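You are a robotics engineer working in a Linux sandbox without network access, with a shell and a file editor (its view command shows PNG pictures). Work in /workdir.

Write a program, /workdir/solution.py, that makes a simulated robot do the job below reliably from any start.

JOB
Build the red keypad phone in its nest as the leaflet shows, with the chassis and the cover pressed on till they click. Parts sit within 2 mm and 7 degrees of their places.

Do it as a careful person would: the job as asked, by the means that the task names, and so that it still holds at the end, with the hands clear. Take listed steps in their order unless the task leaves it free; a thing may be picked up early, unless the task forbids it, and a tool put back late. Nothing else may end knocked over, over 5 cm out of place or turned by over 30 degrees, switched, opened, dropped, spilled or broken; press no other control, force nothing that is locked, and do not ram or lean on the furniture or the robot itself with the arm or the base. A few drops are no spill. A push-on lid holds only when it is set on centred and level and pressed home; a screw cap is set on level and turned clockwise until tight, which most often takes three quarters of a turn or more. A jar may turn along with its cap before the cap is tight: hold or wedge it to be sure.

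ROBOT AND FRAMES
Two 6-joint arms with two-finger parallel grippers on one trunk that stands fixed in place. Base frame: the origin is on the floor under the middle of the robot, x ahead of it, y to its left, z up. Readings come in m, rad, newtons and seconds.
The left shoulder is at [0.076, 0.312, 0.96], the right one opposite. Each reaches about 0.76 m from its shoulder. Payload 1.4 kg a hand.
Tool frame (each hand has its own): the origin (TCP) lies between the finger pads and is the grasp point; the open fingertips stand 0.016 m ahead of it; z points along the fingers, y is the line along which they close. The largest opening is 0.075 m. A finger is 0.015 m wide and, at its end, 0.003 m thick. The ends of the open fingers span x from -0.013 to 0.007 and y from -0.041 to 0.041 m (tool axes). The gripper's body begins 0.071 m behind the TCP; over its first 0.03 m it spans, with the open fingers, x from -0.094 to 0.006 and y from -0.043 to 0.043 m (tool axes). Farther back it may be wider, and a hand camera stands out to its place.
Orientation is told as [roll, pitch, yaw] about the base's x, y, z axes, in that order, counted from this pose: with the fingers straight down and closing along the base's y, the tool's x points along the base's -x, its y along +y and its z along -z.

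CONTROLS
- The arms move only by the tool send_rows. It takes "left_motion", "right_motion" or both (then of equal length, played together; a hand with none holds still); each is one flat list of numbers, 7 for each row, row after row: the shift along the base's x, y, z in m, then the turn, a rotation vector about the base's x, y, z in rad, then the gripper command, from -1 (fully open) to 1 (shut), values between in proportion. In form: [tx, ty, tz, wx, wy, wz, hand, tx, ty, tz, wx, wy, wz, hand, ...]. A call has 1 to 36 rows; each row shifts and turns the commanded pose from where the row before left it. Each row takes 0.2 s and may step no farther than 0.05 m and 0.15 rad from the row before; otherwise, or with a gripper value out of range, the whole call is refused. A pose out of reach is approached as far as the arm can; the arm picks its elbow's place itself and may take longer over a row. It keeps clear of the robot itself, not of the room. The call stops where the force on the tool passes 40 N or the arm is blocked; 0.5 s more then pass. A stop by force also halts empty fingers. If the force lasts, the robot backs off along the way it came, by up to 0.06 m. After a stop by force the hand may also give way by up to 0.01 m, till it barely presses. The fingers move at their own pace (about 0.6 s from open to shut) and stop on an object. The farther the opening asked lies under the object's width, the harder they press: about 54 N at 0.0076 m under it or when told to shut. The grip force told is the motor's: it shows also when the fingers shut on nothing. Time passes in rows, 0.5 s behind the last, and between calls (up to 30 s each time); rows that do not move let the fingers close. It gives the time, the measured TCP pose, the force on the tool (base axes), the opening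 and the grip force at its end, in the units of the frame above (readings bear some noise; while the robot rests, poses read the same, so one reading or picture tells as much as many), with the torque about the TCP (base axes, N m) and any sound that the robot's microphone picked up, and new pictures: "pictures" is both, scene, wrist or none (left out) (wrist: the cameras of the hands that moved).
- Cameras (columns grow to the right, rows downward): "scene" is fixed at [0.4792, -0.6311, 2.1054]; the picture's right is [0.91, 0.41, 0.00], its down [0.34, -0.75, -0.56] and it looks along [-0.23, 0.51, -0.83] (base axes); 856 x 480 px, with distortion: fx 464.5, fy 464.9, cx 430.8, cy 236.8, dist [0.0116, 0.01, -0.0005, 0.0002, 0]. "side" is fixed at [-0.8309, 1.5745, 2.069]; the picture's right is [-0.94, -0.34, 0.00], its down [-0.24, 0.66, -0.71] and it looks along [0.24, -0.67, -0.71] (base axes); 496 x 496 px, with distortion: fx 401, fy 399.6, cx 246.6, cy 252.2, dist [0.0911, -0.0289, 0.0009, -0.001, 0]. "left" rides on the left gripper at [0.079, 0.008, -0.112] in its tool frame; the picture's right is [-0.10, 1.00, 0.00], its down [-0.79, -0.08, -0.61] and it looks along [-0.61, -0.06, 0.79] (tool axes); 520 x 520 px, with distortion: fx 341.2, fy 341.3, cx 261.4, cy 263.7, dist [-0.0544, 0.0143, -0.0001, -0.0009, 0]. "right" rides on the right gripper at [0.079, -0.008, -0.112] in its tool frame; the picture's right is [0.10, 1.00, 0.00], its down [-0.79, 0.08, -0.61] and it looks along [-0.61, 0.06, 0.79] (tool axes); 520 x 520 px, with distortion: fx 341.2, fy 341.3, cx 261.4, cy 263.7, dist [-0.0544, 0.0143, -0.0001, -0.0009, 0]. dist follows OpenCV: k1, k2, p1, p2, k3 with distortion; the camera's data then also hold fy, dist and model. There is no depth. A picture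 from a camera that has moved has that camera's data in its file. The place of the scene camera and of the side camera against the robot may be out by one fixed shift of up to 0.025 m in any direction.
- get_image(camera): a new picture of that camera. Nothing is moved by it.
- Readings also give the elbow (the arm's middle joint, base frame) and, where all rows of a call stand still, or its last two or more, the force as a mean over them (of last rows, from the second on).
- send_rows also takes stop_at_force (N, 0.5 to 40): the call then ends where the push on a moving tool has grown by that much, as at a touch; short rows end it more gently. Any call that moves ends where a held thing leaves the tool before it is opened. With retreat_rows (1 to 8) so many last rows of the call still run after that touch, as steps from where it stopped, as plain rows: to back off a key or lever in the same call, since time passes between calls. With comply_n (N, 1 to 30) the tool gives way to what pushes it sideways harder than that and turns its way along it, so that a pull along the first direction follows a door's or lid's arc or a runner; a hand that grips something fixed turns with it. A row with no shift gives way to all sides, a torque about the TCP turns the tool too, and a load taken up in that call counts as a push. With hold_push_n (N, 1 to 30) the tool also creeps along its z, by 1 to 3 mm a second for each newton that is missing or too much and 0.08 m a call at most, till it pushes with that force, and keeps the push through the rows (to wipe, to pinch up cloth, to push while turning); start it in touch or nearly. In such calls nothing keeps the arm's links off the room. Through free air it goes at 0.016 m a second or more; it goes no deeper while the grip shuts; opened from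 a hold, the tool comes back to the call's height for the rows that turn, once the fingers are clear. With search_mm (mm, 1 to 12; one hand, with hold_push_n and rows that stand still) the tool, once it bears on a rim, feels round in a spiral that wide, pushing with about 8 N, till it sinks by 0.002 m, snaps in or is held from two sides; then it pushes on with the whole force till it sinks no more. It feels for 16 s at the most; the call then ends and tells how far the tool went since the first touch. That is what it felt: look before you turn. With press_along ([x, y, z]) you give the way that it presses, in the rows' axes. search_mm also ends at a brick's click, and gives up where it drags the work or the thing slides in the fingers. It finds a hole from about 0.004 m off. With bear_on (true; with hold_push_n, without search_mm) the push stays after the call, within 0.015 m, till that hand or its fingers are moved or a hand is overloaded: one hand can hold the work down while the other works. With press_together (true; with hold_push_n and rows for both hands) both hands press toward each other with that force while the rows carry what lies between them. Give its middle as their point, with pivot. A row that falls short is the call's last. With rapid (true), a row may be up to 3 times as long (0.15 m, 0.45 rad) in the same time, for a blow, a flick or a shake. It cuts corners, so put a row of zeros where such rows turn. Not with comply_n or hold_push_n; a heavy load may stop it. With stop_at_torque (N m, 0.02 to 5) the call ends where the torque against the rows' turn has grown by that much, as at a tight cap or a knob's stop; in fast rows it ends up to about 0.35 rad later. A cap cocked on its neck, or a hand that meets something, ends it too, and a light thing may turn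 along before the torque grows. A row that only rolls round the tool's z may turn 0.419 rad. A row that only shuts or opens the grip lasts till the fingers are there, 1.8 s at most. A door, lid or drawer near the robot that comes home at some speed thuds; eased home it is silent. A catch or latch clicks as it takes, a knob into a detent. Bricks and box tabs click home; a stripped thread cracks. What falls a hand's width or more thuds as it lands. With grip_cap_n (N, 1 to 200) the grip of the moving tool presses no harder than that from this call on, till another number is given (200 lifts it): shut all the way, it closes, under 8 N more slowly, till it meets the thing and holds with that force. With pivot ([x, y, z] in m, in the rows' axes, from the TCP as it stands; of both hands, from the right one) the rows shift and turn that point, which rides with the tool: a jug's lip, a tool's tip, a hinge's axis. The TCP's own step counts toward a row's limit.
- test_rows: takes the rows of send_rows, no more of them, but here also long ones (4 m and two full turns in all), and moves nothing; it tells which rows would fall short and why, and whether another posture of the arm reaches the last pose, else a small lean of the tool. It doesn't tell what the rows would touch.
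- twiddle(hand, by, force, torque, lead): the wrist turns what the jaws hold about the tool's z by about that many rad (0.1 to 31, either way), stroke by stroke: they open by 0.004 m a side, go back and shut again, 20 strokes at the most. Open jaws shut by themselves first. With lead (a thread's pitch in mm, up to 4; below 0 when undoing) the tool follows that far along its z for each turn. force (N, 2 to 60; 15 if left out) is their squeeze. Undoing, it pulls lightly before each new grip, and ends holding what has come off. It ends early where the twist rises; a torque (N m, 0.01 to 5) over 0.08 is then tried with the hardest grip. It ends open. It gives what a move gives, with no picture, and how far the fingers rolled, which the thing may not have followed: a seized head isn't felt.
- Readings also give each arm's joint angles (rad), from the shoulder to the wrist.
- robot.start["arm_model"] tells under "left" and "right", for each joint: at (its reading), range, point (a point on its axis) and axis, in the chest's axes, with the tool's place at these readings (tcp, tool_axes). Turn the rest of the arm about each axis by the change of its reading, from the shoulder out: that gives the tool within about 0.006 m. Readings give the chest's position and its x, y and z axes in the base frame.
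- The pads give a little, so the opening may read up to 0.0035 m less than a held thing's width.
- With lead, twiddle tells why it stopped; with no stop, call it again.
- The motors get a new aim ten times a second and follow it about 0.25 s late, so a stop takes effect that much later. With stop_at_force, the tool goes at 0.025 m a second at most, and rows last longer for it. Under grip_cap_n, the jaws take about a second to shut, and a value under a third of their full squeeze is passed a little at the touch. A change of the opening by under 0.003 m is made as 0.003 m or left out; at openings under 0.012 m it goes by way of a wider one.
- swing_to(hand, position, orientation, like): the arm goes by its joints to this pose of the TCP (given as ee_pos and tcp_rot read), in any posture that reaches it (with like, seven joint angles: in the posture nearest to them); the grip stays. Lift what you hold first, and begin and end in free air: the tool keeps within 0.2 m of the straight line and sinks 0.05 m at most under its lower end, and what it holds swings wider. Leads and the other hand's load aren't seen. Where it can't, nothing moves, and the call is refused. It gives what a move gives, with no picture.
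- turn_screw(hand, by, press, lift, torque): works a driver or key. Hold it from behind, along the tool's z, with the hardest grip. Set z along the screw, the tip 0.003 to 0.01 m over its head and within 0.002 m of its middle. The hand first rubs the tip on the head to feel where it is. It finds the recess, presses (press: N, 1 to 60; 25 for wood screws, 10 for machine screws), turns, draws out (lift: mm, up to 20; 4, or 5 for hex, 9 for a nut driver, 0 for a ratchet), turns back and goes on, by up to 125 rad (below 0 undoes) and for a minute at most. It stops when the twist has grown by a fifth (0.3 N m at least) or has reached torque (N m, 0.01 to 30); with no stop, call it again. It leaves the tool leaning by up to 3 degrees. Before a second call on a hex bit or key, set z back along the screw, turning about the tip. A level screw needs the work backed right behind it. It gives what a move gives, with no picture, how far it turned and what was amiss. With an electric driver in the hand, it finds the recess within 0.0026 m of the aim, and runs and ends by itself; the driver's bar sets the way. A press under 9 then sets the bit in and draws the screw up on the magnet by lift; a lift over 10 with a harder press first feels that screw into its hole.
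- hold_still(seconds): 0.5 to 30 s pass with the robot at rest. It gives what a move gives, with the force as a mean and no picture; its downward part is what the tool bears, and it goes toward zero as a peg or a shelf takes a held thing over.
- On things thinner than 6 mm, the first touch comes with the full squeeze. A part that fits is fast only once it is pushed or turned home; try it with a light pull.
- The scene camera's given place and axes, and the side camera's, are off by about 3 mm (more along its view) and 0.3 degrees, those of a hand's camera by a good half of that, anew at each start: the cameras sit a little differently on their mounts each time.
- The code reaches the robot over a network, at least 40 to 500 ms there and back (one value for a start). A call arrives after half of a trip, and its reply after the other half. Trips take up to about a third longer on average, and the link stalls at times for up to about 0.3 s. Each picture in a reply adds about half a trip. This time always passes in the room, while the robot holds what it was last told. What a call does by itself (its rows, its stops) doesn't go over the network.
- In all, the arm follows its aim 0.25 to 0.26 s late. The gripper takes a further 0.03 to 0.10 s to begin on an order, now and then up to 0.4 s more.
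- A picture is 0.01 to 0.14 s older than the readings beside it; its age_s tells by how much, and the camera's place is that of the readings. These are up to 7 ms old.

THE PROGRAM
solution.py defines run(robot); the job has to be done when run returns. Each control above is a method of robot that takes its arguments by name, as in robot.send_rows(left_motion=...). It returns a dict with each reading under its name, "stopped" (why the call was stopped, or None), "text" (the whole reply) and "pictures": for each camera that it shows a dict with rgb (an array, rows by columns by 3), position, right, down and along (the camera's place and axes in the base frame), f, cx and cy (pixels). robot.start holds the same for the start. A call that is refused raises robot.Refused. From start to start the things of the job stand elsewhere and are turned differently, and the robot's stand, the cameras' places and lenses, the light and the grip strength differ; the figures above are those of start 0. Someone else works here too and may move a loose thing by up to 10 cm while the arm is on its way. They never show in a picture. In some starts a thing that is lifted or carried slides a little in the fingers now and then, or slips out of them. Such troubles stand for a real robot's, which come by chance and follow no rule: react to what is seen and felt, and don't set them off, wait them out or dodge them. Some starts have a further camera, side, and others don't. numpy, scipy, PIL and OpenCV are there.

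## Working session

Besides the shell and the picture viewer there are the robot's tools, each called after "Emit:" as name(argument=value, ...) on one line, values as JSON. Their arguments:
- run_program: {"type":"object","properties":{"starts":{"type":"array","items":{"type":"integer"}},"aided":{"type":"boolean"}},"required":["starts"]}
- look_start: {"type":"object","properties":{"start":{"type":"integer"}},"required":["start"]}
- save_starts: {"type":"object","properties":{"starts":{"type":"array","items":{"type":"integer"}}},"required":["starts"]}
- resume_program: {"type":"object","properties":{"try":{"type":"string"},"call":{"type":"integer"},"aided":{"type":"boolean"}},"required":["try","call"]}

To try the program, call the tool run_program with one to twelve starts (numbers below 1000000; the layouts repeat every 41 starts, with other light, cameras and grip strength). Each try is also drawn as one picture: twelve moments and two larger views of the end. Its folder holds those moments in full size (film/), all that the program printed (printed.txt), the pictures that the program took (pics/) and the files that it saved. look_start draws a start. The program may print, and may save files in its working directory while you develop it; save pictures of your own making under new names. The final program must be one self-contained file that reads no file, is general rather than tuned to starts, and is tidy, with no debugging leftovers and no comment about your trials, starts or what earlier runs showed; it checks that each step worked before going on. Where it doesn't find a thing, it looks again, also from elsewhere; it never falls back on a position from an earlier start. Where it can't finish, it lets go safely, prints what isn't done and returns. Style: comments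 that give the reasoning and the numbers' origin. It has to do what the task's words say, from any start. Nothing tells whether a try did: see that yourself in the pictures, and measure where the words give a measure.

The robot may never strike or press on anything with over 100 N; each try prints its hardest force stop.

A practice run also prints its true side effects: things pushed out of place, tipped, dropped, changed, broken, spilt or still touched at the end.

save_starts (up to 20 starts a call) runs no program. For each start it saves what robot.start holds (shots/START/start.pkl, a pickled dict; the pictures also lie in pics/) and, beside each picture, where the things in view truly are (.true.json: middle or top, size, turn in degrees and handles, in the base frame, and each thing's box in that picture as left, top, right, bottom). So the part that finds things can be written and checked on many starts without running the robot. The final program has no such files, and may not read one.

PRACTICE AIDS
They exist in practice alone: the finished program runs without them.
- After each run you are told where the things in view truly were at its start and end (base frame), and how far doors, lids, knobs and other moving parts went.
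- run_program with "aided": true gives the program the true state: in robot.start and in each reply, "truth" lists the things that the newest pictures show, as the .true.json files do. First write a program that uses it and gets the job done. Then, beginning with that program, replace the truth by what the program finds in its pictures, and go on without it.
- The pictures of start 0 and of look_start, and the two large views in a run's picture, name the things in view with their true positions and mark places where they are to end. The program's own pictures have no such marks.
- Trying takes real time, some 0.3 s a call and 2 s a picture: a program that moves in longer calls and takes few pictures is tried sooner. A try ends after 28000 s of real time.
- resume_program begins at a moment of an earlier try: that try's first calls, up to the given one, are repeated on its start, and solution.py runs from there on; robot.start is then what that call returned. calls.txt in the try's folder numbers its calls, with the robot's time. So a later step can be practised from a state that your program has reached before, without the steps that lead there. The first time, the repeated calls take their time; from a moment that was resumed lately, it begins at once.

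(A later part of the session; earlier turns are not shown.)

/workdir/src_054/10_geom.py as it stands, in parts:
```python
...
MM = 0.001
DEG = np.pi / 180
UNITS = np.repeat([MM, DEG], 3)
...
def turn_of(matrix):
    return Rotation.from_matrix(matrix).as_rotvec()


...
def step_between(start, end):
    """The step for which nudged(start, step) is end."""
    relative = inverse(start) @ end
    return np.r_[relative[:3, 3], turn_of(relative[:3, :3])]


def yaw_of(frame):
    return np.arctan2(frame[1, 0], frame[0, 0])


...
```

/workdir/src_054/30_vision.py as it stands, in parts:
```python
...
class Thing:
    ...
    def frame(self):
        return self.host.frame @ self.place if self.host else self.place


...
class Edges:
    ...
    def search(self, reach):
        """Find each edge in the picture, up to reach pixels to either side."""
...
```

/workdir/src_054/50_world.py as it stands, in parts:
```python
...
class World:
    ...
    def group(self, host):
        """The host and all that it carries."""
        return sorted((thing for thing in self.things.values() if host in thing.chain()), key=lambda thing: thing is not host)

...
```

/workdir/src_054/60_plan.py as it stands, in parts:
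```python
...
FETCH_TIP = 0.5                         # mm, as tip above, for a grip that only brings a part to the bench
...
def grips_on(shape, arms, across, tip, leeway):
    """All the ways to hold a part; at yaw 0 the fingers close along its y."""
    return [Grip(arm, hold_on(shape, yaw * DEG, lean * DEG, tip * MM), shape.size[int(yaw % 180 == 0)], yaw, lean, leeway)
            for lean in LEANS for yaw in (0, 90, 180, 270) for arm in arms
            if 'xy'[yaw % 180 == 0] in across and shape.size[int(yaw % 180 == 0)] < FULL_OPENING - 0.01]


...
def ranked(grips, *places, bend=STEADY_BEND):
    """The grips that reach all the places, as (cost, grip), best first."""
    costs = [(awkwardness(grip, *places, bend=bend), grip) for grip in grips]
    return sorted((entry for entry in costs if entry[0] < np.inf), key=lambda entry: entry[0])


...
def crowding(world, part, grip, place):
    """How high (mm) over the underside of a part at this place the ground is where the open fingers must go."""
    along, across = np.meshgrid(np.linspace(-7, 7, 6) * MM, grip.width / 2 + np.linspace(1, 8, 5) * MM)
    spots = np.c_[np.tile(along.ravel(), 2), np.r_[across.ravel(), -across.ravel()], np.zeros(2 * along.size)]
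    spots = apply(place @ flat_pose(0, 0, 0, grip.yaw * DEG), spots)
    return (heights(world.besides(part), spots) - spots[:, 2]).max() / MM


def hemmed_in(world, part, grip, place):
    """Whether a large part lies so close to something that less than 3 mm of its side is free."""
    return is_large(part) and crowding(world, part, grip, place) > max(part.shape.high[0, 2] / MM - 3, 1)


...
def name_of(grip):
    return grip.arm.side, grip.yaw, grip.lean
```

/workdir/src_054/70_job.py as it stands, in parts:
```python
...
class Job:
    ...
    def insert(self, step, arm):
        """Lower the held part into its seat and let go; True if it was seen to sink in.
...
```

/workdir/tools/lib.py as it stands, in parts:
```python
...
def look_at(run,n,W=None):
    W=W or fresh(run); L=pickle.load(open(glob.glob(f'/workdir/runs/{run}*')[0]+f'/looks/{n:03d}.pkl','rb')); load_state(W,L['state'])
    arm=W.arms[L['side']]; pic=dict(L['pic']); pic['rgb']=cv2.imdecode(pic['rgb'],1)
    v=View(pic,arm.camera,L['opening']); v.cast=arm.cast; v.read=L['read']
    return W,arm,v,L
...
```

Emit:
run_program(starts=[0,1,7,10,33,89,121,133,144,156,159,160], aided=true)

```text
start 0: the program ran to its end; ended at 92 s after 57 calls; force stops 0; side effects: none; picture: runs/055_start0/film.png
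truly, at the start (base frame, m): face shell middle [0.364, 0.348, 0.755], turned -106.0 degrees; earpiece middle [0.596, 0.327, 0.752], turned -106.0 degrees; display middle [0.533, 0.344, 0.752], turned -106.0 degrees; keypad middle [0.51, 0.264, 0.752], turned -106.0 degrees; main board middle [0.446, 0.325, 0.751], turned -106.0 degrees; camera middle [0.591, -0.109, 0.753], turned -84.0 degrees; torch lamp middle [0.595, -0.153, 0.753], turned -84.0 degrees; loudspeaker middle [0.536, -0.24, 0.753], turned -84.0 degrees; vibration motor middle [0.6, -0.197, 0.753], turned -84.0 degrees; small battery middle [0.524, -0.126, 0.753], turned -84.0 degrees; aerial middle [0.531, -0.188, 0.753], turned -84.0 degrees; test card middle [0.605, -0.24, 0.75], turned -84.0 degrees; chassis middle [0.339, -0.117, 0.748], turned -85.0 degrees; battery cover middle [0.462, -0.248, 0.747], turned 77.0 degrees; thumb nut middle [0.369, 0.494, 0.747], turned -90.0 degrees; thumb nut middle [0.369, 0.552, 0.747], turned -90.0 degrees
truly, at the end (base frame, m): face shell middle [0.364, 0.348, 0.755], turned -106.0 degrees; earpiece middle [0.596, 0.327, 0.752], turned -106.0 degrees; display middle [0.533, 0.344, 0.752], turned -106.0 degrees; keypad middle [0.51, 0.264, 0.752], turned -106.0 degrees; main board middle [0.446, 0.325, 0.751], turned -106.0 degrees; camera middle [0.591, -0.11, 0.753], turned -84.0 degrees; torch lamp middle [0.595, -0.153, 0.753], turned -84.0 degrees; loudspeaker middle [0.536, -0.24, 0.753], turned -84.0 degrees; vibration motor middle [0.6, -0.197, 0.753], turned -84.0 degrees; small battery middle [0.524, -0.127, 0.753], turned -84.0 degrees; aerial middle [0.531, -0.188, 0.753], turned -84.0 degrees; test card middle [0.595, -0.24, 0.75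], turned -81.0 degrees; chassis middle [0.339, -0.117, 0.748], turned -85.0 degrees; battery cover middle [0.461, -0.248, 0.747], turned 77.0 degrees; blue parts mat middle [0.478, -0.188, 0.745], turned -84.0 degrees; thumb nut middle [0.369, 0.494, 0.747], turned -90.0 degrees

start 1: the program ran to its end; ended at 301 s after 176 calls; force stops 0; side effects: none; picture: runs/055_start1/film.png
truly, at the start (base frame, m): face shell middle [0.309, 0.392, 0.755], turned -99.0 degrees; earpiece middle [0.543, 0.4, 0.752], turned -99.0 degrees; display middle [0.478, 0.409, 0.752], turned -99.0 degrees; keypad middle [0.465, 0.326, 0.752], turned -99.0 degrees; main board middle [0.394, 0.379, 0.751], turned -99.0 degrees; loudspeaker middle [0.503, -0.176, 0.753], turned -77.0 degrees; vibration motor middle [0.561, -0.126, 0.753], turned -77.0 degrees; small battery middle [0.477, -0.065, 0.753], turned -77.0 degrees; aerial middle [0.491, -0.125, 0.753], turned -77.0 degrees; test card middle [0.571, -0.168, 0.75], turned -77.0 degrees; chassis middle [0.294, 0.164, 0.746], turned -125.0 degrees; battery cover middle [0.389, -0.081, 0.747], turned 82.0 degrees; blue parts mat middle [0.416, 0.376, 0.745], turned -99.0 degrees; blue parts mat middle [0.439, -0.131, 0.745], turned -77.0 degrees
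truly, at the end (base frame, m): face shell middle [0.309, 0.392, 0.755], turned -99.0 degrees; earpiece middle [0.543, 0.4, 0.752], turned -99.0 degrees; display middle [0.478, 0.409, 0.752], turned -99.0 degrees; keypad middle [0.465, 0.326, 0.752], turned -99.0 degrees; main board middle [0.394, 0.379, 0.751], turned -99.0 degrees; torch lamp middle [0.551, -0.083, 0.753], turned -77.0 degrees; loudspeaker middle [0.503, -0.176, 0.753], turned -77.0 degrees; vibration motor middle [0.561, -0.126, 0.753], turned -77.0 degrees; small battery middle [0.477, -0.065, 0.753], turned -77.0 degrees; aerial middle [0.491, -0.125, 0.753], turned -77.0 degrees; test card middle [0.569, -0.169, 0.75], turned -81.0 degrees; chassis middle [0.294, 0.164, 0.746], turned -125.0 degrees; battery cover middle [0.389, -0.081, 0.747], turned 82.0 degrees; blue parts mat middle [0.439, -0.131, 0.745], turned -77.0 degrees; blue parts mat middle [0.416, 0.376, 0.745], turned -99.0 degrees; thumb nut middle [0.319, 0.544, 0.747], turned -90.0 degrees

start 7: the program ran to its end; ended at 300 s after 171 calls; force stops 0; side effects: none; picture: runs/055_start7/film.png
truly, at the start (base frame, m): face shell middle [0.28, 0.222, 0.755], turned -78.0 degrees; earpiece middle [0.496, 0.313, 0.752], turned -78.0 degrees; display middle [0.431, 0.299, 0.752], turned -78.0 degrees; keypad middle [0.449, 0.217, 0.752], turned -78.0 degrees; main board middle [0.364, 0.241, 0.751], turned -78.0 degrees; camera middle [0.606, -0.177, 0.753], turned -98.0 degrees; torch lamp middle [0.6, -0.221, 0.753], turned -98.0 degrees; loudspeaker middle [0.521, -0.291, 0.753], turned -98.0 degrees; vibration motor middle [0.594, -0.264, 0.753], turned -98.0 degrees; small battery middle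 [0.537, -0.178, 0.753], turned -98.0 degrees; aerial middle [0.528, -0.239, 0.753], turned -98.0 degrees; test card middle [0.587, -0.308, 0.75], turned -98.0 degrees; chassis middle [0.296, -0.01, 0.746], turned -63.0 degrees; battery cover middle [0.403, -0.215, 0.747], turned -115.0 degrees; blue parts mat middle [0.385, 0.246, 0.745], turned -78.0 degrees; thumb nut middle [0.319, 0.444, 0.747], turned -90.0 degrees
truly, at the end (base frame, m): face shell middle [0.28, 0.222, 0.755], turned -78.0 degrees; earpiece middle [0.496, 0.313, 0.752], turned -78.0 degrees; display middle [0.431, 0.299, 0.752], turned -78.0 degrees; keypad middle [0.449, 0.217, 0.752], turned -78.0 degrees; main board middle [0.364, 0.241, 0.751], turned -78.0 degrees; camera middle [0.606, -0.178, 0.753], turned -98.0 degrees; torch lamp middle [0.6, -0.222, 0.753], turned -98.0 degrees; loudspeaker middle [0.521, -0.291, 0.753], turned -98.0 degrees; vibration motor middle [0.593, -0.265, 0.753], turned -98.0 degrees; small battery middle [0.537, -0.178, 0.753], turned -98.0 degrees; aerial middle [0.528, -0.24, 0.753], turned -98.0 degrees; test card middle [0.589, -0.31, 0.75], turned -98.0 degrees; chassis middle [0.296, -0.01, 0.746], turned -63.0 degrees; battery cover middle [0.403, -0.215, 0.747], turned -115.0 degrees; blue parts mat middle [0.478, -0.227, 0.745], turned -98.0 degrees; thumb nut middle [0.319, 0.444, 0.747], turned -90.0 degrees

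start 10: the program ran to its end; ended at 287 s after 177 calls; force stops 0; side effects: none; picture: runs/055_start10/film.png
truly, at the start (base frame, m): face shell middle [0.35, 0.287, 0.755], turned -102.0 degrees; earpiece middle [0.584, 0.282, 0.752], turned -102.0 degrees; display middle [0.519, 0.295, 0.752], turned -102.0 degrees; keypad middle [0.502, 0.213, 0.752], turned -102.0 degrees; microphone middle [0.567, 0.2, 0.752], turned -102.0 degrees; main board middle [0.434, 0.27, 0.751], turned -102.0 degrees; camera middle [0.603, -0.104, 0.753], turned -92.0 degrees; torch lamp middle [0.601, -0.148, 0.753], turned -92.0 degrees; loudspeaker middle [0.53, -0.225, 0.753], turned -92.0 degrees; vibration motor middle [0.6, -0.191, 0.753], turned -92.0 degrees; small battery middle [0.534, -0.111, 0.753], turned -92.0 degrees; aerial middle [0.532, -0.173, 0.753], turned -92.0 degrees; test card middle [0.598, -0.235, 0.75], turned -92.0 degrees; chassis middle [0.35, 0.035, 0.746], turned 41.0 degrees; battery cover middle [0.375, -0.253, 0.747], turned -41.0 degrees; thumb nut middle [0.369, 0.494, 0.747], turned -90.0 degrees
truly, at the end (base frame, m): face shell middle [0.35, 0.287, 0.755], turned -102.0 degrees; earpiece middle [0.584, 0.282, 0.752], turned -102.0 degrees; display middle [0.519, 0.295, 0.752], turned -102.0 degrees; keypad middle [0.502, 0.213, 0.752], turned -102.0 degrees; microphone middle [0.567, 0.2, 0.752], turned -102.0 degrees; main board middle [0.434, 0.27, 0.751], turned -102.0 degrees; camera middle [0.601, -0.104, 0.753], turned -92.0 degrees; torch lamp middle [0.599, -0.148, 0.753], turned -92.0 degrees; loudspeaker middle [0.527, -0.225, 0.753], turned -92.0 degrees; vibration motor middle [0.597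, -0.192, 0.753], turned -92.0 degrees; small battery middle [0.533, -0.111, 0.753], turned -92.0 degrees; aerial middle [0.53, -0.173, 0.753], turned -92.0 degrees; test card middle [0.578, -0.24, 0.748], turned -75.0 degrees; chassis middle [0.35, 0.035, 0.746], turned 41.0 degrees; battery cover middle [0.373, -0.253, 0.747], turned -42.0 degrees; blue parts mat middle [0.478, -0.165, 0.745], turned -92.0 degrees

start 33: the program ran to its end; ended at 84 s after 45 calls; force stops 0; side effects: none; picture: runs/055_start33/film.png
truly, at the start (base frame, m): face shell middle [0.381, 0.254, 0.755], turned -98.0 degrees; display middle [0.55, 0.272, 0.752], turned -98.0 degrees; keypad middle [0.538, 0.189, 0.752], turned -98.0 degrees; microphone middle [0.603, 0.179, 0.752], turned -98.0 degrees; main board middle [0.466, 0.242, 0.751], turned -98.0 degrees; loudspeaker middle [0.516, -0.266, 0.753], turned -90.0 degrees; vibration motor middle [0.584, -0.23, 0.753], turned -90.0 degrees; small battery middle [0.516, -0.152, 0.753], turned -90.0 degrees; aerial middle [0.516, -0.214, 0.753], turned -90.0 degrees; test card middle [0.584, -0.274, 0.75], turned -90.0 degrees; chassis middle [0.322, -0.283, 0.748], turned -117.0 degrees; battery cover middle [0.693, -0.3, 0.744], turned -103.0 degrees; blue parts mat middle [0.488, 0.239, 0.745], turned -98.0 degrees; blue parts mat middle [0.464, -0.208, 0.745], turned -90.0 degrees; thumb nut middle [0.369, 0.444, 0.747], turned -90.0 degrees; stop sleeve middle [0.439, 0.454, 0.752], turned -90.0 degrees
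truly, at the end (base frame, m): face shell middle [0.381, 0.254, 0.755], turned -98.0 degrees; display middle [0.55, 0.272, 0.752], turned -98.0 degrees; keypad middle [0.538, 0.189, 0.752], turned -98.0 degrees; microphone middle [0.603, 0.179, 0.752], turned -98.0 degrees; main board middle [0.466, 0.242, 0.751], turned -98.0 degrees; camera middle [0.584, -0.142, 0.753], turned -90.0 degrees; torch lamp middle [0.584, -0.186, 0.753], turned -90.0 degrees; loudspeaker middle [0.516, -0.266, 0.753], turned -90.0 degrees; vibration motor middle [0.584, -0.23, 0.753], turned -90.0 degrees; small battery middle [0.516, -0.152, 0.753], turned -90.0 degrees; aerial middle [0.516, -0.214, 0.753], turned -90.0 degrees; test card middle [0.583, -0.281, 0.75], turned -90.0 degrees; chassis middle [0.322, -0.283, 0.748], turned -117.0 degrees; battery cover middle [0.693, -0.3, 0.744], turned -103.0 degrees; blue parts mat middle [0.464, -0.208, 0.745], turned -90.0 degrees; thumb nut middle [0.369, 0.444, 0.747], turned -90.0 degrees

start 89: the program ran to its end; ended at 302 s after 158 calls; force stops 0; side effects: none; picture: runs/055_start89/film.png
truly, at the start (base frame, m): face shell middle [0.28, 0.222, 0.755], turned -78.0 degrees; earpiece middle [0.496, 0.313, 0.752], turned -78.0 degrees; display middle [0.431, 0.299, 0.752], turned -78.0 degrees; keypad middle [0.449, 0.217, 0.752], turned -78.0 degrees; main board middle [0.364, 0.241, 0.751], turned -78.0 degrees; camera middle [0.606, -0.177, 0.753], turned -98.0 degrees; loudspeaker middle [0.521, -0.291, 0.753], turned -98.0 degrees; vibration motor middle [0.594, -0.264, 0.753], turned -98.0 degrees; small battery middle [0.537, -0.178, 0.753], turned -98.0 degrees; aerial middle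 [0.528, -0.239, 0.753], turned -98.0 degrees; chassis middle [0.296, -0.01, 0.746], turned -63.0 degrees; battery cover middle [0.403, -0.215, 0.747], turned -115.0 degrees; blue parts mat middle [0.385, 0.246, 0.745], turned -78.0 degrees; blue parts mat middle [0.478, -0.226, 0.745], turned -98.0 degrees; thumb nut middle [0.319, 0.444, 0.747], turned -90.0 degrees; stop sleeve middle [0.389, 0.454, 0.752], turned -90.0 degrees
truly, at the end (base frame, m): face shell middle [0.28, 0.222, 0.755], turned -78.0 degrees; earpiece middle [0.496, 0.313, 0.752], turned -78.0 degrees; display middle [0.431, 0.299, 0.752], turned -78.0 degrees; keypad middle [0.449, 0.217, 0.752], turned -78.0 degrees; main board middle [0.364, 0.241, 0.751], turned -78.0 degrees; torch lamp middle [0.6, -0.221, 0.753], turned -98.0 degrees; loudspeaker middle [0.521, -0.291, 0.753], turned -98.0 degrees; vibration motor middle [0.593, -0.264, 0.753], turned -98.0 degrees; small battery middle [0.537, -0.178, 0.753], turned -98.0 degrees; aerial middle [0.528, -0.239, 0.753], turned -98.0 degrees; test card middle [0.585, -0.308, 0.75], turned -100.0 degrees; chassis middle [0.296, -0.01, 0.746], turned -63.0 degrees; battery cover middle [0.403, -0.214, 0.747], turned -115.0 degrees; blue parts mat middle [0.478, -0.226, 0.745], turned -98.0 degrees; thumb nut middle [0.319, 0.444, 0.747], turned -90.0 degrees; thumb nut middle [0.319, 0.502, 0.747], turned -90.0 degrees

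start 121: the program ran to its end; ended at 134 s after 71 calls; force stops 0; side effects: none; picture: runs/055_start121/film.png
truly, at the start (base frame, m): face shell middle [0.343, 0.27, 0.755], turned -85.0 degrees; display middle [0.503, 0.326, 0.752], turned -85.0 degrees; keypad middle [0.51, 0.243, 0.752], turned -85.0 degrees; main board middle [0.429, 0.278, 0.751], turned -85.0 degrees; camera middle [0.642, -0.139, 0.753], turned -97.0 degrees; torch lamp middle [0.636, -0.183, 0.753], turned -97.0 degrees; loudspeaker middle [0.559, -0.254, 0.753], turned -97.0 degrees; vibration motor middle [0.631, -0.227, 0.753], turned -97.0 degrees; small battery middle [0.573, -0.14, 0.753], turned -97.0 degrees; aerial middle [0.565, -0.202, 0.753], turned -97.0 degrees; test card middle [0.625, -0.27, 0.75], turned -97.0 degrees; chassis middle [0.335, 0.075, 0.746], turned -41.0 degrees; battery cover middle [0.385, -0.17, 0.747], turned 145.0 degrees; thumb nut middle [0.369, 0.494, 0.747], turned -90.0 degrees; thumb nut middle [0.369, 0.552, 0.747], turned -90.0 degrees; stop sleeve middle [0.439, 0.504, 0.752], turned -90.0 degrees
truly, at the end (base frame, m): face shell middle [0.343, 0.27, 0.755], turned -85.0 degrees; display middle [0.503, 0.326, 0.752], turned -85.0 degrees; keypad middle [0.51, 0.243, 0.752], turned -85.0 degrees; main board middle [0.429, 0.278, 0.751], turned -85.0 degrees; torch lamp middle [0.636, -0.184, 0.753], turned -98.0 degrees; loudspeaker middle [0.558, -0.254, 0.753], turned -98.0 degrees; vibration motor middle [0.631, -0.227, 0.753], turned -97.0 degrees; small battery middle [0.573, -0.141, 0.753], turned -98.0 degrees; aerial middle [0.565, -0.203, 0.753], turned -98.0 degrees; test card middle [0.62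, -0.265, 0.755], turned -7.0 degrees; chassis middle [0.335, 0.075, 0.746], turned -41.0 degrees; battery cover middle [0.385, -0.17, 0.747], turned 145.0 degrees; blue parts mat middle [0.514, -0.19, 0.745], turned -98.0 degrees; thumb nut middle [0.369, 0.494, 0.747], turned -90.0 degrees; thumb nut middle [0.369, 0.552, 0.747], turned -90.0 degrees; stop sleeve middle [0.439, 0.504, 0.752], turned -90.0 degrees

start 133: the program ran to its end; ended at 301 s after 202 calls; force stops 0; side effects: kp mat b is still touched; picture: runs/055_start133/film.png
truly, at the start (base frame, m): face shell middle [0.35, 0.287, 0.755], turned -102.0 degrees; earpiece middle [0.584, 0.282, 0.752], turned -102.0 degrees; display middle [0.519, 0.295, 0.752], turned -102.0 degrees; keypad middle [0.502, 0.213, 0.752], turned -102.0 degrees; microphone middle [0.567, 0.199, 0.752], turned -102.0 degrees; main board middle [0.434, 0.269, 0.751], turned -102.0 degrees; camera middle [0.603, -0.104, 0.753], turned -92.0 degrees; torch lamp middle [0.601, -0.148, 0.753], turned -92.0 degrees; loudspeaker middle [0.53, -0.225, 0.753], turned -92.0 degrees; vibration motor middle [0.599, -0.192, 0.753], turned -92.0 degrees; small battery middle [0.534, -0.111, 0.753], turned -92.0 degrees; aerial middle [0.532, -0.173, 0.753], turned -92.0 degrees; test card middle [0.598, -0.236, 0.75], turned -92.0 degrees; chassis middle [0.35, 0.034, 0.746], turned 40.0 degrees; battery cover middle [0.375, -0.254, 0.747], turned -41.0 degrees; thumb nut middle [0.369, 0.494, 0.747], turned -90.0 degrees
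truly, at the end (base frame, m): face shell middle [0.35, 0.287, 0.755], turned -102.0 degrees; earpiece middle [0.584, 0.282, 0.752], turned -102.0 degrees; display middle [0.519, 0.295, 0.752], turned -102.0 degrees; keypad middle [0.502, 0.213, 0.752], turned -102.0 degrees; main board middle [0.434, 0.269, 0.751], turned -102.0 degrees; torch lamp middle [0.601, -0.148, 0.753], turned -92.0 degrees; loudspeaker middle [0.53, -0.226, 0.753], turned -92.0 degrees; vibration motor middle [0.599, -0.192, 0.753], turned -92.0 degrees; small battery middle [0.534, -0.112, 0.753], turned -92.0 degrees; aerial middle [0.532, -0.174, 0.753], turned -92.0 degrees; test card middle [0.595, -0.236, 0.75], turned -98.0 degrees; chassis middle [0.35, 0.034, 0.746], turned 40.0 degrees; battery cover middle [0.375, -0.254, 0.747], turned -42.0 degrees; blue parts mat middle [0.48, -0.166, 0.745], turned -92.0 degrees; thumb nut middle [0.369, 0.494, 0.747], turned -90.0 degrees; thumb nut middle [0.369, 0.552, 0.747], turned -90.0 degrees

start 144: the program ran to its end; ended at 301 s after 188 calls; force stops 0; side effects: none; picture: runs/055_start144/film.png
truly, at the start (base frame, m): face shell middle [0.322, 0.265, 0.755], turned -80.0 degrees; earpiece middle [0.542, 0.345, 0.752], turned -80.0 degrees; display middle [0.477, 0.334, 0.752], turned -80.0 degrees; keypad middle [0.491, 0.251, 0.752], turned -80.0 degrees; main board middle [0.407, 0.279, 0.751], turned -80.0 degrees; loudspeaker middle [0.509, -0.2, 0.753], turned -81.0 degrees; vibration motor middle [0.571, -0.154, 0.753], turned -81.0 degrees; small battery middle [0.492, -0.087, 0.753], turned -81.0 degrees; aerial middle [0.501, -0.148, 0.753], turned -81.0 degrees; test card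 middle [0.577, -0.197, 0.75], turned -81.0 degrees; chassis middle [0.286, 0.065, 0.746], turned 47.0 degrees; battery cover middle [0.539, -0.313, 0.744], turned 176.0 degrees; blue parts mat middle [0.428, 0.283, 0.745], turned -80.0 degrees; blue parts mat middle [0.449, -0.15, 0.745], turned -81.0 degrees
truly, at the end (base frame, m): face shell middle [0.322, 0.265, 0.755], turned -80.0 degrees; earpiece middle [0.542, 0.345, 0.752], turned -80.0 degrees; display middle [0.477, 0.334, 0.752], turned -80.0 degrees; keypad middle [0.491, 0.251, 0.752], turned -80.0 degrees; main board middle [0.407, 0.279, 0.751], turned -80.0 degrees; camera middle [0.558, -0.067, 0.753], turned -81.0 degrees; torch lamp middle [0.564, -0.11, 0.753], turned -81.0 degrees; loudspeaker middle [0.509, -0.2, 0.753], turned -81.0 degrees; vibration motor middle [0.571, -0.154, 0.753], turned -81.0 degrees; small battery middle [0.492, -0.087, 0.753], turned -81.0 degrees; aerial middle [0.501, -0.148, 0.753], turned -81.0 degrees; test card middle [0.583, -0.197, 0.75], turned -86.0 degrees; chassis middle [0.286, 0.065, 0.746], turned 47.0 degrees; battery cover middle [0.539, -0.313, 0.744], turned 176.0 degrees; blue parts mat middle [0.449, -0.15, 0.745], turned -81.0 degrees; thumb nut middle [0.319, 0.494, 0.747], turned -90.0 degrees

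start 156: the program ran to its end; ended at 146 s after 73 calls; force stops 0; side effects: none; picture: runs/055_start156/film.png
truly, at the start (base frame, m): face shell middle [0.381, 0.254, 0.755], turned -98.0 degrees; earpiece middle [0.615, 0.263, 0.752], turned -98.0 degrees; display middle [0.55, 0.272, 0.752], turned -98.0 degrees; keypad middle [0.538, 0.189, 0.752], turned -98.0 degrees; microphone middle [0.603, 0.179, 0.752], turned -98.0 degrees; main board middle [0.466, 0.242, 0.751], turned -98.0 degrees; camera middle [0.584, -0.142, 0.753], turned -90.0 degrees; torch lamp middle [0.584, -0.186, 0.753], turned -90.0 degrees; loudspeaker middle [0.516, -0.266, 0.753], turned -90.0 degrees; small battery middle [0.516, -0.152, 0.753], turned -90.0 degrees; aerial middle [0.516, -0.214, 0.753], turned -90.0 degrees; test card middle [0.584, -0.274, 0.75], turned -90.0 degrees; chassis middle [0.322, -0.283, 0.748], turned -117.0 degrees; battery cover middle [0.693, -0.3, 0.744], turned -103.0 degrees; thumb nut middle [0.369, 0.444, 0.747], turned -90.0 degrees; thumb nut middle [0.369, 0.502, 0.747], turned -90.0 degrees
truly, at the end (base frame, m): face shell middle [0.381, 0.254, 0.755], turned -98.0 degrees; earpiece middle [0.615, 0.263, 0.752], turned -98.0 degrees; display middle [0.55, 0.272, 0.752], turned -98.0 degrees; keypad middle [0.538, 0.189, 0.752], turned -98.0 degrees; microphone middle [0.603, 0.179, 0.752], turned -98.0 degrees; main board middle [0.466, 0.242, 0.751], turned -98.0 degrees; camera middle [0.584, -0.142, 0.753], turned -90.0 degrees; torch lamp middle [0.584, -0.186, 0.753], turned -90.0 degrees; loudspeaker middle [0.516, -0.266, 0.753], turned -90.0 degrees; vibration motor middle [0.584, -0.23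, 0.753], turned -90.0 degrees; small battery middle [0.516, -0.152, 0.753], turned -90.0 degrees; aerial middle [0.516, -0.214, 0.753], turned -90.0 degrees; test card middle [0.559, -0.283, 0.743], turned -90.0 degrees; chassis middle [0.322, -0.283, 0.748], turned -117.0 degrees; battery cover middle [0.693, -0.3, 0.744], turned -103.0 degrees; blue parts mat middle [0.464, -0.208, 0.745], turned -90.0 degrees

start 159: the program ran to its end; ended at 303 s after 209 calls; force stops 0; side effects: kp sim is still touched; picture: runs/055_start159/film.png
truly, at the start (base frame, m): face shell middle [0.362, 0.293, 0.755], turned -92.0 degrees; earpiece middle [0.593, 0.327, 0.752], turned -92.0 degrees; display middle [0.527, 0.329, 0.752], turned -92.0 degrees; keypad middle [0.524, 0.245, 0.752], turned -92.0 degrees; microphone middle [0.59, 0.243, 0.752], turned -92.0 degrees; main board middle [0.448, 0.29, 0.751], turned -92.0 degrees; camera middle [0.622, -0.101, 0.753], turned -98.0 degrees; torch lamp middle [0.616, -0.145, 0.753], turned -98.0 degrees; loudspeaker middle [0.538, -0.214, 0.753], turned -98.0 degrees; vibration motor middle [0.61, -0.188, 0.753], turned -98.0 degrees; small battery middle [0.554, -0.101, 0.753], turned -98.0 degrees; aerial middle [0.545, -0.163, 0.753], turned -98.0 degrees; test card middle [0.604, -0.232, 0.75], turned -98.0 degrees; chassis middle [0.501, -0.283, 0.747], turned 17.0 degrees; battery cover middle [0.36, 0.033, 0.744], turned -158.0 degrees; thumb nut middle [0.369, 0.494, 0.747], turned -90.0 degrees
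truly, at the end (base frame, m): face shell middle [0.362, 0.293, 0.755], turned -92.0 degrees; earpiece middle [0.593, 0.327, 0.752], turned -92.0 degrees; display middle [0.527, 0.329, 0.752], turned -92.0 degrees; keypad middle [0.524, 0.245, 0.752], turned -92.0 degrees; microphone middle [0.59, 0.243, 0.752], turned -92.0 degrees; main board middle [0.448, 0.29, 0.751], turned -92.0 degrees; camera middle [0.623, -0.104, 0.753], turned -99.0 degrees; torch lamp middle [0.616, -0.147, 0.753], turned -99.0 degrees; loudspeaker middle [0.537, -0.216, 0.753], turned -99.0 degrees; vibration motor middle [0.61, -0.191, 0.753], turned -99.0 degrees; small battery middle [0.554, -0.103, 0.753], turned -99.0 degrees; aerial middle [0.545, -0.165, 0.753], turned -98.0 degrees; test card middle [0.601, -0.235, 0.752], turned 81.0 degrees; chassis middle [0.5, -0.284, 0.747], turned 17.0 degrees; battery cover middle [0.36, 0.033, 0.744], turned -158.0 degrees; blue parts mat middle [0.494, -0.151, 0.745], turned -99.0 degrees

start 160: the program ran to its end; ended at 302 s after 197 calls; force stops 0; side effects: kp sim is still touched; picture: runs/055_start160/film.png
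truly, at the start (base frame, m): face shell middle [0.334, 0.16, 0.755], turned -89.0 degrees; display middle [0.497, 0.206, 0.752], turned -89.0 degrees; keypad middle [0.499, 0.122, 0.752], turned -89.0 degrees; main board middle [0.42, 0.162, 0.751], turned -89.0 degrees; loudspeaker middle [0.541, -0.404, 0.753], turned -85.0 degrees; vibration motor middle [0.605, -0.363, 0.753], turned -85.0 degrees; small battery middle [0.531, -0.291, 0.753], turned -85.0 degrees; aerial middle [0.536, -0.353, 0.753], turned -85.0 degrees; test card middle [0.609, -0.406, 0.75], turned -85.0 degrees; chassis middle [0.396, -0.298, 0.749], turned -38.0 degrees; battery cover middle [0.588, -0.16, 0.744], turned 116.0 degrees; thumb nut middle [0.369, 0.402, 0.747], turned -90.0 degrees; thumb nut middle [0.369, 0.46, 0.747], turned -90.0 degrees; thumb nut middle [0.369, 0.344, 0.747], turned -90.0 degrees; thumb nut middle [0.369, 0.518, 0.747], turned -90.0 degrees; stop sleeve middle [0.439, 0.406, 0.752], turned -90.0 degrees
truly, at the end (base frame, m): face shell middle [0.334, 0.16, 0.755], turned -89.0 degrees; display middle [0.497, 0.206, 0.752], turned -89.0 degrees; keypad middle [0.499, 0.122, 0.752], turned -89.0 degrees; main board middle [0.42, 0.162, 0.751], turned -89.0 degrees; torch lamp middle [0.601, -0.32, 0.753], turned -85.0 degrees; loudspeaker middle [0.54, -0.406, 0.753], turned -86.0 degrees; vibration motor middle [0.605, -0.364, 0.753], turned -85.0 degrees; small battery middle [0.531, -0.292, 0.753], turned -85.0 degrees; aerial middle [0.536, -0.354, 0.753], turned -85.0 degrees; test card middle [0.607, -0.409, 0.753], turned -90.0 degrees; chassis middle [0.396, -0.298, 0.749], turned -39.0 degrees; battery cover middle [0.588, -0.16,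 0.744], turned 116.0 degrees; blue parts mat middle [0.483, -0.352, 0.745], turned -85.0 degrees; thumb nut middle [0.369, 0.402, 0.747], turned -90.0 degrees; thumb nut middle [0.369, 0.46, 0.747], turned -90.0 degrees; thumb nut middle [0.369, 0.344, 0.747], turned -90.0 degrees
```

```bash
cd /workdir && cat > /tmp/an.py <<'E'
import glob,re,sys,collections,numpy as np
R=collections.defaultdict(list); F=collections.defaultdict(list)
for f in sorted(glob.glob(f'/workdir/runs/{sys.argv[1]}*/log.txt')):
    for l in open(f):
        if ' X ' not in l: continue
        m=re.search(r'X (\d+) (-?\d+) roll (\d+) (.*?) bend ([\d.]+) \[(.*?)\]',l); T=re.findall(r't(\d+)\]',l)
        t=int(T[-1]) if T else -1; t=min(t,180-t) if t>160 else t
        rise=float(re.search(r' rise (-?[\d.]+) open',l).group(1)); op,fo=map(float,re.search(r'open (-?[\d.]+) ([\d.]+)',l).groups())
        key=('across' if int(m[1])%180 else 'roll'+m[3],m[4]); R[key].append(f"{t}{'' if fo>4 else '!'}")
        if len(T)>1: t1=int(T[0]); F[key].append(min(t1,180-t1))
        if t>25: print(f.split('/')[3],re.sub(r'\s+',' ',l)[:200])
for k in sorted(R): print(k,len(R[k]),' '.join(sorted(R[k],key=lambda s:int(s.strip('!')))), '| first', sorted(F[k])[-6:])
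E
python /tmp/an.py 055
```

```text
055_start0 [50|12|85] X 90 25 roll 0 two soft bend 1.06 [ 0.5 0.6 -0.5] first 1.10 1.20 T[604 -242 10 y-85 t0] rise 0.00 open -2.80 0.10 T[595 -242 6 y-71 t42] 
055_start10 [103|30|182] X 90 20 roll 0 one rise bend 1.05 [-0.2 0.2 -0.0] rise 2.20 open -1.80 0.10 T[584 -238 3 y-130 t117] 
055_start10 [111|32|194] X 90 20 roll 0 two soft bend 1.10 [ 0.8 0.9 -0.0] first 1.90 -0.30 T[583 -237 2 y-82 t152] rise 0.00 open -0.80 4.80 T[583 -237 3 y-81 t152] 
055_start10 [132|36|225] X 90 20 roll 0 two rise bend 1.06 [-0.5 -0.4 0.8] first -1.80 2.30 T[582 -237 3 y-85 t157] rise 0.10 open -0.80 14.20 T[582 -238 4 y-83 t160] 
055_start10 [139|38|236] X 90 20 roll 0 one rise bend 1.06 [ 0.6 -0.2 -0.2] rise 2.30 open -1.00 16.10 T[581 -237 4 y-80 t158] 
055_start10 [147|40|247] X 90 20 roll 0 two soft bend 1.08 [ 0.3 -0.3 -0.7] first 2.30 2.30 T[581 -237 3 y-81 t159] rise 2.30 open -2.70 1.00 T[579 -238 3 y-93 t139] 
055_start10 [158|42|262] X 90 20 roll 0 two bend 1.10 [0.4 0.2 0.3] first -0.10 0.40 T[580 -239 3 y-80 t160] rise 0.00 open -0.80 10.70 T[580 -239 4 y-77 t160] 
055_start10 [166|44|272] X 90 20 roll 0 two rise bend 1.10 [-0.1 -0.6 0.6] first -0.10 1.10 T[580 -239 3 y-79 t161] rise 1.50 open -1.00 15.40 T[579 -239 5 y-78 t160] 
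055_start10 [175|46|283] X 90 20 roll 0 one rise bend 1.11 [ 0.7 0.5 -0.7] rise 1.70 open -2.00 14.90 T[578 -240 3 y-83 t148] 
055_start121 [64|14|123] X 90 25 roll 0 two rise bend 1.05 [ 1.7 -1.0 -1.1] first 0.10 2.20 T[627 -271 10 y-99 t0] rise 0.70 open -2.90 4.30 T[620 -271 10 y-11 t115] 
055_start159 [127|25|182] X 90 15 roll 0 two rise bend 0.82 [-0.2 -0.1 -0.1] first 0.60 1.10 T[604 -233 10 y-101 t0] rise 2.00 open -3.20 9.40 T[603 -235 10 y79 t116] 
055_start33 [35|10|69] X 90 15 roll 0 two soft bend 0.95 [ 0.8 0.3 -1.0] first 3.90 2.30 T[584 -275 10 y-90 t0] rise -3.10 open -2.60 4.80 T[584 -280 9 y-116 t87] 
('across', 'one rise') 28 0 0 0! 0 0 0! 0 0 1 1 1 1 2 3 4 4 6 7 7 9 10 11 14 14 15 117! 148 158 | first []
('across', 'two') 28 0 0 0 0 0 0! 0 0 0 0 0 0 1 1 1 2 4 5 5 6 6 9 10 12 12 16 23 160 | first [0, 0, 0, 0, 20, 24]
('across', 'two rise') 29 0 0 0 0 1 1 2 2 2 4 4 4 6 7 7 7 8 8 8 9 10 11 16 20 22! 115 116 160 160 | first [0, 0, 0, 0, 19, 23]
('across', 'two soft') 28 0 0 0 0 0 0 0 1 1 1 1 1 2 3 4 5 6 7 7 7 8 8 10 17 42! 87 139! 152 | first [0, 0, 0, 0, 21, 28]
('roll4', 'one') 18 0 0 1 1 1 1 1 1 2 2 2 4 5 6 6 6 8 9 | first []
('roll4', 'two') 16 0 0 0 0 1 1 2 2 2 2 3 4 5 7 8 8 | first [0, 0, 0, 0, 0, 0]
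('roll8', 'one') 8 0 0 1 1 2 2 2 19! | first []
('roll8', 'two') 8 0 0 1 1 1 1 3 4 | first [0, 0, 0, 0, 0, 0]
```

```bash
cd /workdir && cat > /tmp/d.py <<'E'
import sys; sys.path.insert(0,'/workdir/tools')
from lib import *
W,arm,v,L=look_at('054_start171',12)
p=W['face shell']; print(p.frame[:3,3]/MM, yaw_of(p.frame)/DEG, turn_of(p.frame[:3,:3])/DEG, p.host and p.host.name, p.doubt/UNITS, p.shape.high[0]/MM, p.shape.size/MM)
for t in W.known: print(t.name, t.frame[:3,3]/MM, round(yaw_of(t.frame)/DEG))
print({t:(L['truth'][t]['centre'],L['truth'][t].get('tilt')) for t in ('face shell','main board')})
gs=grips_on(p.shape,W.arms.values(),'xy',FETCH_TIP,(2.2,4))
for c,g in ranked(gs,p.frame,bend=0.4)[:6]: print(c,name_of(g),crowding(W,p,g,p.frame),hemmed_in(W,p,g,p.frame))
print(step_between(W['main board'].frame,p.frame)/UNITS, W['main board'].shape.size/MM)
E
python /tmp/d.py; cat src/35_find.py | sed -n '/def heights/,/^def resemblance/p'; sed -n '/def heights/,$p' src/20_shapes.py; sed -n 40,51p src/25_models.py
```

```text
[302.67 195.67 749.97] -77.39616213880956 [-11.77   9.49 -76.98] None [0.  0.  1.5 2.  2.  0. ] [62.1 27.1  4.1] [124.2  54.2   4.1]
left mat [383.98 241.66 740.  ] -76
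earpiece [492.39 311.83 750.  ] -76
microphone [512.62 230.13 750.  ] -76
display [428.26 295.89 750.  ] -76
keypad [448.42 214.25 750.  ] -76
main board [362.5  236.32 750.  ] -76
right mat [ 478.54 -225.71  740.  ] -98
vibration motor [ 594.5  -263.68  750.3 ] -98
torch lamp [ 600.42 -219.98  750.3 ] -98
camera [ 606.29 -176.32  750.3 ] -98
aerial [ 529.16 -238.69  750.3 ] -98
loudspeaker [ 522.19 -290.28  750.3 ] -98
test card [ 588.58 -307.34  750.3 ] -98
small battery [ 537.49 -177.15  750.3 ] -98
nest [432.65   9.8  740.  ] -90
chassis [296.23 -10.27 741.44] -62
battery cover [ 400.77 -213.22  741.4 ] -114
face shell [302.67 195.67 749.97] -77
{'face shell': ([0.304, 0.202, 0.755], 14), 'main board': ([0.364, 0.241, 0.751], 0)}
0.1188020868538595 ('left', 0, 0) 1.5291072666308025 True
0.2265472643437988 ('left', 0, 5) 1.5291072666308025 True
0.2347249977773435 ('left', 0, -5) 1.5291072666308025 True
0.5586371353330942 ('left', 0, 10) 1.5291072666308025 True
0.5777644922677726 ('left', 0, -10) 1.5291072666308025 True
0.5923266279436324 ('left', 180, -5) 1.5291072666308025 True
[ 25.16 -67.81  -0.02 -14.01   0.19  -1.23] [116.2   47.3    2.92]
def heights(things, points):
    """The height of the topmost surface over each point of the bench."""
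    above = np.r_[points[:, :2].mean(0), 50]
    rays = np.c_[points[:, :2], np.full(len(points), BENCH_Z)] - above
    return above[2] + rays[:, 2] * cast(things, above, rays)[0]


def rested(things, part, frame):
    """How the part lies when it is let down on the things at this frame's x, y and turn."""
    level = flat_pose(*frame[:2, 3], 0, yaw_of(frame))
    grid = top_grid(part, 15, 0.95) * [1, 1, 0]
    # Its underside is the plane that is lowest at its middle of all those that clear the things.
    z, *slope = linprog([1, 0, 0], -np.c_[np.ones(len(grid)), grid[:, :2]], -heights(things, apply(level, grid)),
                        bounds=[(None, None), (-1, 1), (-1, 1)]).x
    return level @ pose(turn(np.arctan([slope[1], -slope[0], 0])), [0, 0, z])


def sightings(view, group, others, area, cell, count=3):
    """Likely places (score, frame) of group[0], with what it carries, in the area (x0, x1, y0, y1).

    The picture is laid flat on the level of the thing's top, and the thing's colours as seen
    from above are slid over it at every turn. A cell counts as far as it looks more like the
    thing than like the grounds; a band round the thing counts against it if it looks alike too.
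    """
    thing = group[0]
    frame, size = thing.frame, thing.shape.size
    radius = np.hypot(*size[:2]) / 2 + 3 * cell
    half = int(radius / cell)
    xs, ys = (np.arange(low - half * cell, high + half * cell, cell) for low, high in (area[:2], area[2:]))
    level = frame[2, 3] + thing.shape.high[0, 2]
    grid = np.stack(np.broadcast_arrays(xs[:, None], ys, level), -1)
    pixels, eye = view.project(grid), view.camera.frame[:3, 3]
    seen, shown = tints(view.colours(pixels)) - view.cast, view.shows(pixels)
    behind = cast(others, eye, (grid - eye).reshape(-1, 3))[1].reshape(grid.shape)
    grounds = [behind, BENCH] + [BLUE] * bool(others and thing.name not in KITS)
    ground = np.min([unlikeness(seen, colour) for colour in grounds], 0)

    steps = np.arange(-2 * half, 2 * half + 1) * cell / 2
    spots = apply(frame, np.stack(np.broadcast_arrays(steps[:, None], steps, size[2]), -1).reshape(-1, 3))
    above = frame[:3, 3] + [0, 0, 50]
    _, colours, owner = cast(group, above, spots - above)
    covered = (owner >= 0).reshape(len(steps), -1).astype(np.float32)
    palette, which, amount = np.unique(colours[owner >= 0], axis=0, return_inverse=True, return_counts=True)
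    layers = []
    for number, colour in enumerate(palette):
        gain = (ground - unlikeness(seen, colour)) * shown
        if amount[number] >= 8:
            stencil = np.zeros(len(owner), np.float32)
            stencil[np.nonzero(owner >= 0)[0][which.ravel() == number]] = 1
            # The small marks tell which way round the thing lies, so they count the more.
            layers.append((gain, stencil.reshape(covered.shape) * min(3, float(amount.max() / amount[number]) ** 0.5)))
        if number == amount.argmax():
            layers.append((-np.maximum(gain, 0), cv2.dilate(covered, np.ones((9, 9))) - covered))

    turn_step = min(15 * DEG, 1.5 * cell / radius)
    yaws = np.linspace(-np.pi, np.pi, 2 * int(np.pi / turn_step), endpoint=False)
    best, best_yaw = -np.inf, 0
    for yaw in yaws:
        warp = cv2.getRotationMatrix2D((2 * half, 2 * half), yaw / DEG, 1)
        score = sum(cv2.matchTemplate(gain.astype(np.float32), cv2.blur(cv2.warpAffine(stencil, warp, covered.shape),
                                                                        (3, 3))[::2, ::2], cv2.TM_CCORR)
                    for gain, stencil in layers) / covered.sum() * 4
        best, best_yaw = np.maximum(best, score), np.where(score > best, yaw, best_yaw)
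    found = []
    rows, columns = np.indices(best.shape)
    while len(found) < count and best.max() > 0.1:
        row, column = np.unravel_index(best.argmax(), best.shape)
        found.append((best.max(), flat_pose(xs[row + half], ys[column + half], frame[2, 3], best_yaw[row, column])))
        best[np.hypot(rows - row, columns - column) * cell < size[:2].min() / 2 + cell] = 0
    return found


def settle_camera(views):
    """Correct the camera's place on the hand by the outline of the open fingers in these views."""
    view, camera = views[0], views[0].camera
    # The dark fingers stay put while the ground changes, so the brightest picture shows them clean.
    bright = np.max([other.smooth.max(2) for other in views], 0)
    corners = np.array([finger_points(FINGER_OUTLINE, side, view.opening) for side in (-1, 1)])
    spots = [(a, b, share) for a, b, count in ((0, 1, 5), (1, 2, 25), (3, 4, 20), (4, 5, 15), (0, 3, 2))
             for share in np.linspace(0.15, 0.8, count)]
    points = np.concatenate([[side[a] + (side[b] - side[a]) * share for a, b, share in spots] for side in corners])
    ahead = points + 1e-3 * np.concatenate([[side[b] - side[a] for a, b, _ in spots] for side in corners])
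    inner = np.repeat([finger_points([(0, 2, -10)], side, view.opening)[0] for side in (-1, 1)], len(spots), 0)
    given, step = camera.place, np.zeros(6)
    firmness = np.repeat([1 / (1.5 * MM) ** 2, 1 / (0.17 * DEG) ** 2], 3)

    def shown(where, step):
        return view.pixels(apply(inverse(nudged(given, step)), where))

    for reach in (14, 10, 8, 6, 4, 3, 2, 2):
        pixels = shown(points, step)
        normal = (shown(ahead, step) - pixels)[:, ::-1] * [-1, 1]
        normal *= np.sign(((pixels - shown(inner, step)) * normal).sum(1, keepdims=True))
        normal /= np.linalg.norm(normal, axis=1, keepdims=True)
        across = np.arange(-reach, reach + 0.01, 0.25)
        grid = (pixels[:, None] + normal[:, None] * across[:, None]).astype(np.float32)
        profile = cv2.remap(bright, grid[..., 0], grid[..., 1], cv2.INTER_CUBIC)
        rise = np.gradient(profile, axis=1) * (profile < 170)
        peak = np.maximum(rise - 0.7 * rise.max(1, keepdims=True), 0) + 1e-9
        peak *= np.abs(across - across[rise.argmax(1), None]) < 1.5
        misses = -(peak * across).sum(1) / peak.sum(1)
        weight = 4 * (rise.max(1) > 4) / (1 + (misses / (reach / 8 + 0.1)) ** 2)
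        slopes = np.stack([((shown(points, step + 1e-5 * unit) - pixels) * normal).sum(1) / 1e-5 for unit in np.eye(6)], 1)
        step -= np.linalg.solve(slopes.T @ (slopes * weight[:, None]) + np.diag(firmness),
                                slopes.T @ (weight * misses) + firmness * step)
    camera.put(nudged(given, step), SURE, camera.host)
    for other in views:
        other.free = other.free_of_hand()

# Each mat is a kit tray: its parts lie on risers at these spots, about 10 mm over the bench.
RISER_TOP = {'left mat': 10, 'right mat': 10.3}
KITS = {'left mat': {'face shell': (0, -108.1), 'main board': (0, -22.2), 'display': (-42.1, 56),
                     'keypad': (42.1, 56), 'earpiece': (-42.1, 122.1), 'microphone': (42.1, 122.1)},
        'right mat': {'small battery': (-56, 51.9), 'aerial': (6.1, 51.9), 'loudspeaker': (58.1, 51.9),
                      'camera': (-66.1, 120), 'torch lamp': (-22, 120), 'vibration motor': (22.1, 120),
                      'test card': (66.2, 120)}}
# A riser is about 0.8 times as long and as wide as its part.
SHAPES.update({mat: Shape(slab(190, 300, 0, 3, BLUE, radius=8),
                          *[slab(*SHAPES[name].size[:2] * 0.8 / MM, 3, RISER_TOP[mat], BLUE, spot, trust=0)
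                            for name, spot in kit.items()]) for mat, kit in KITS.items()})
```

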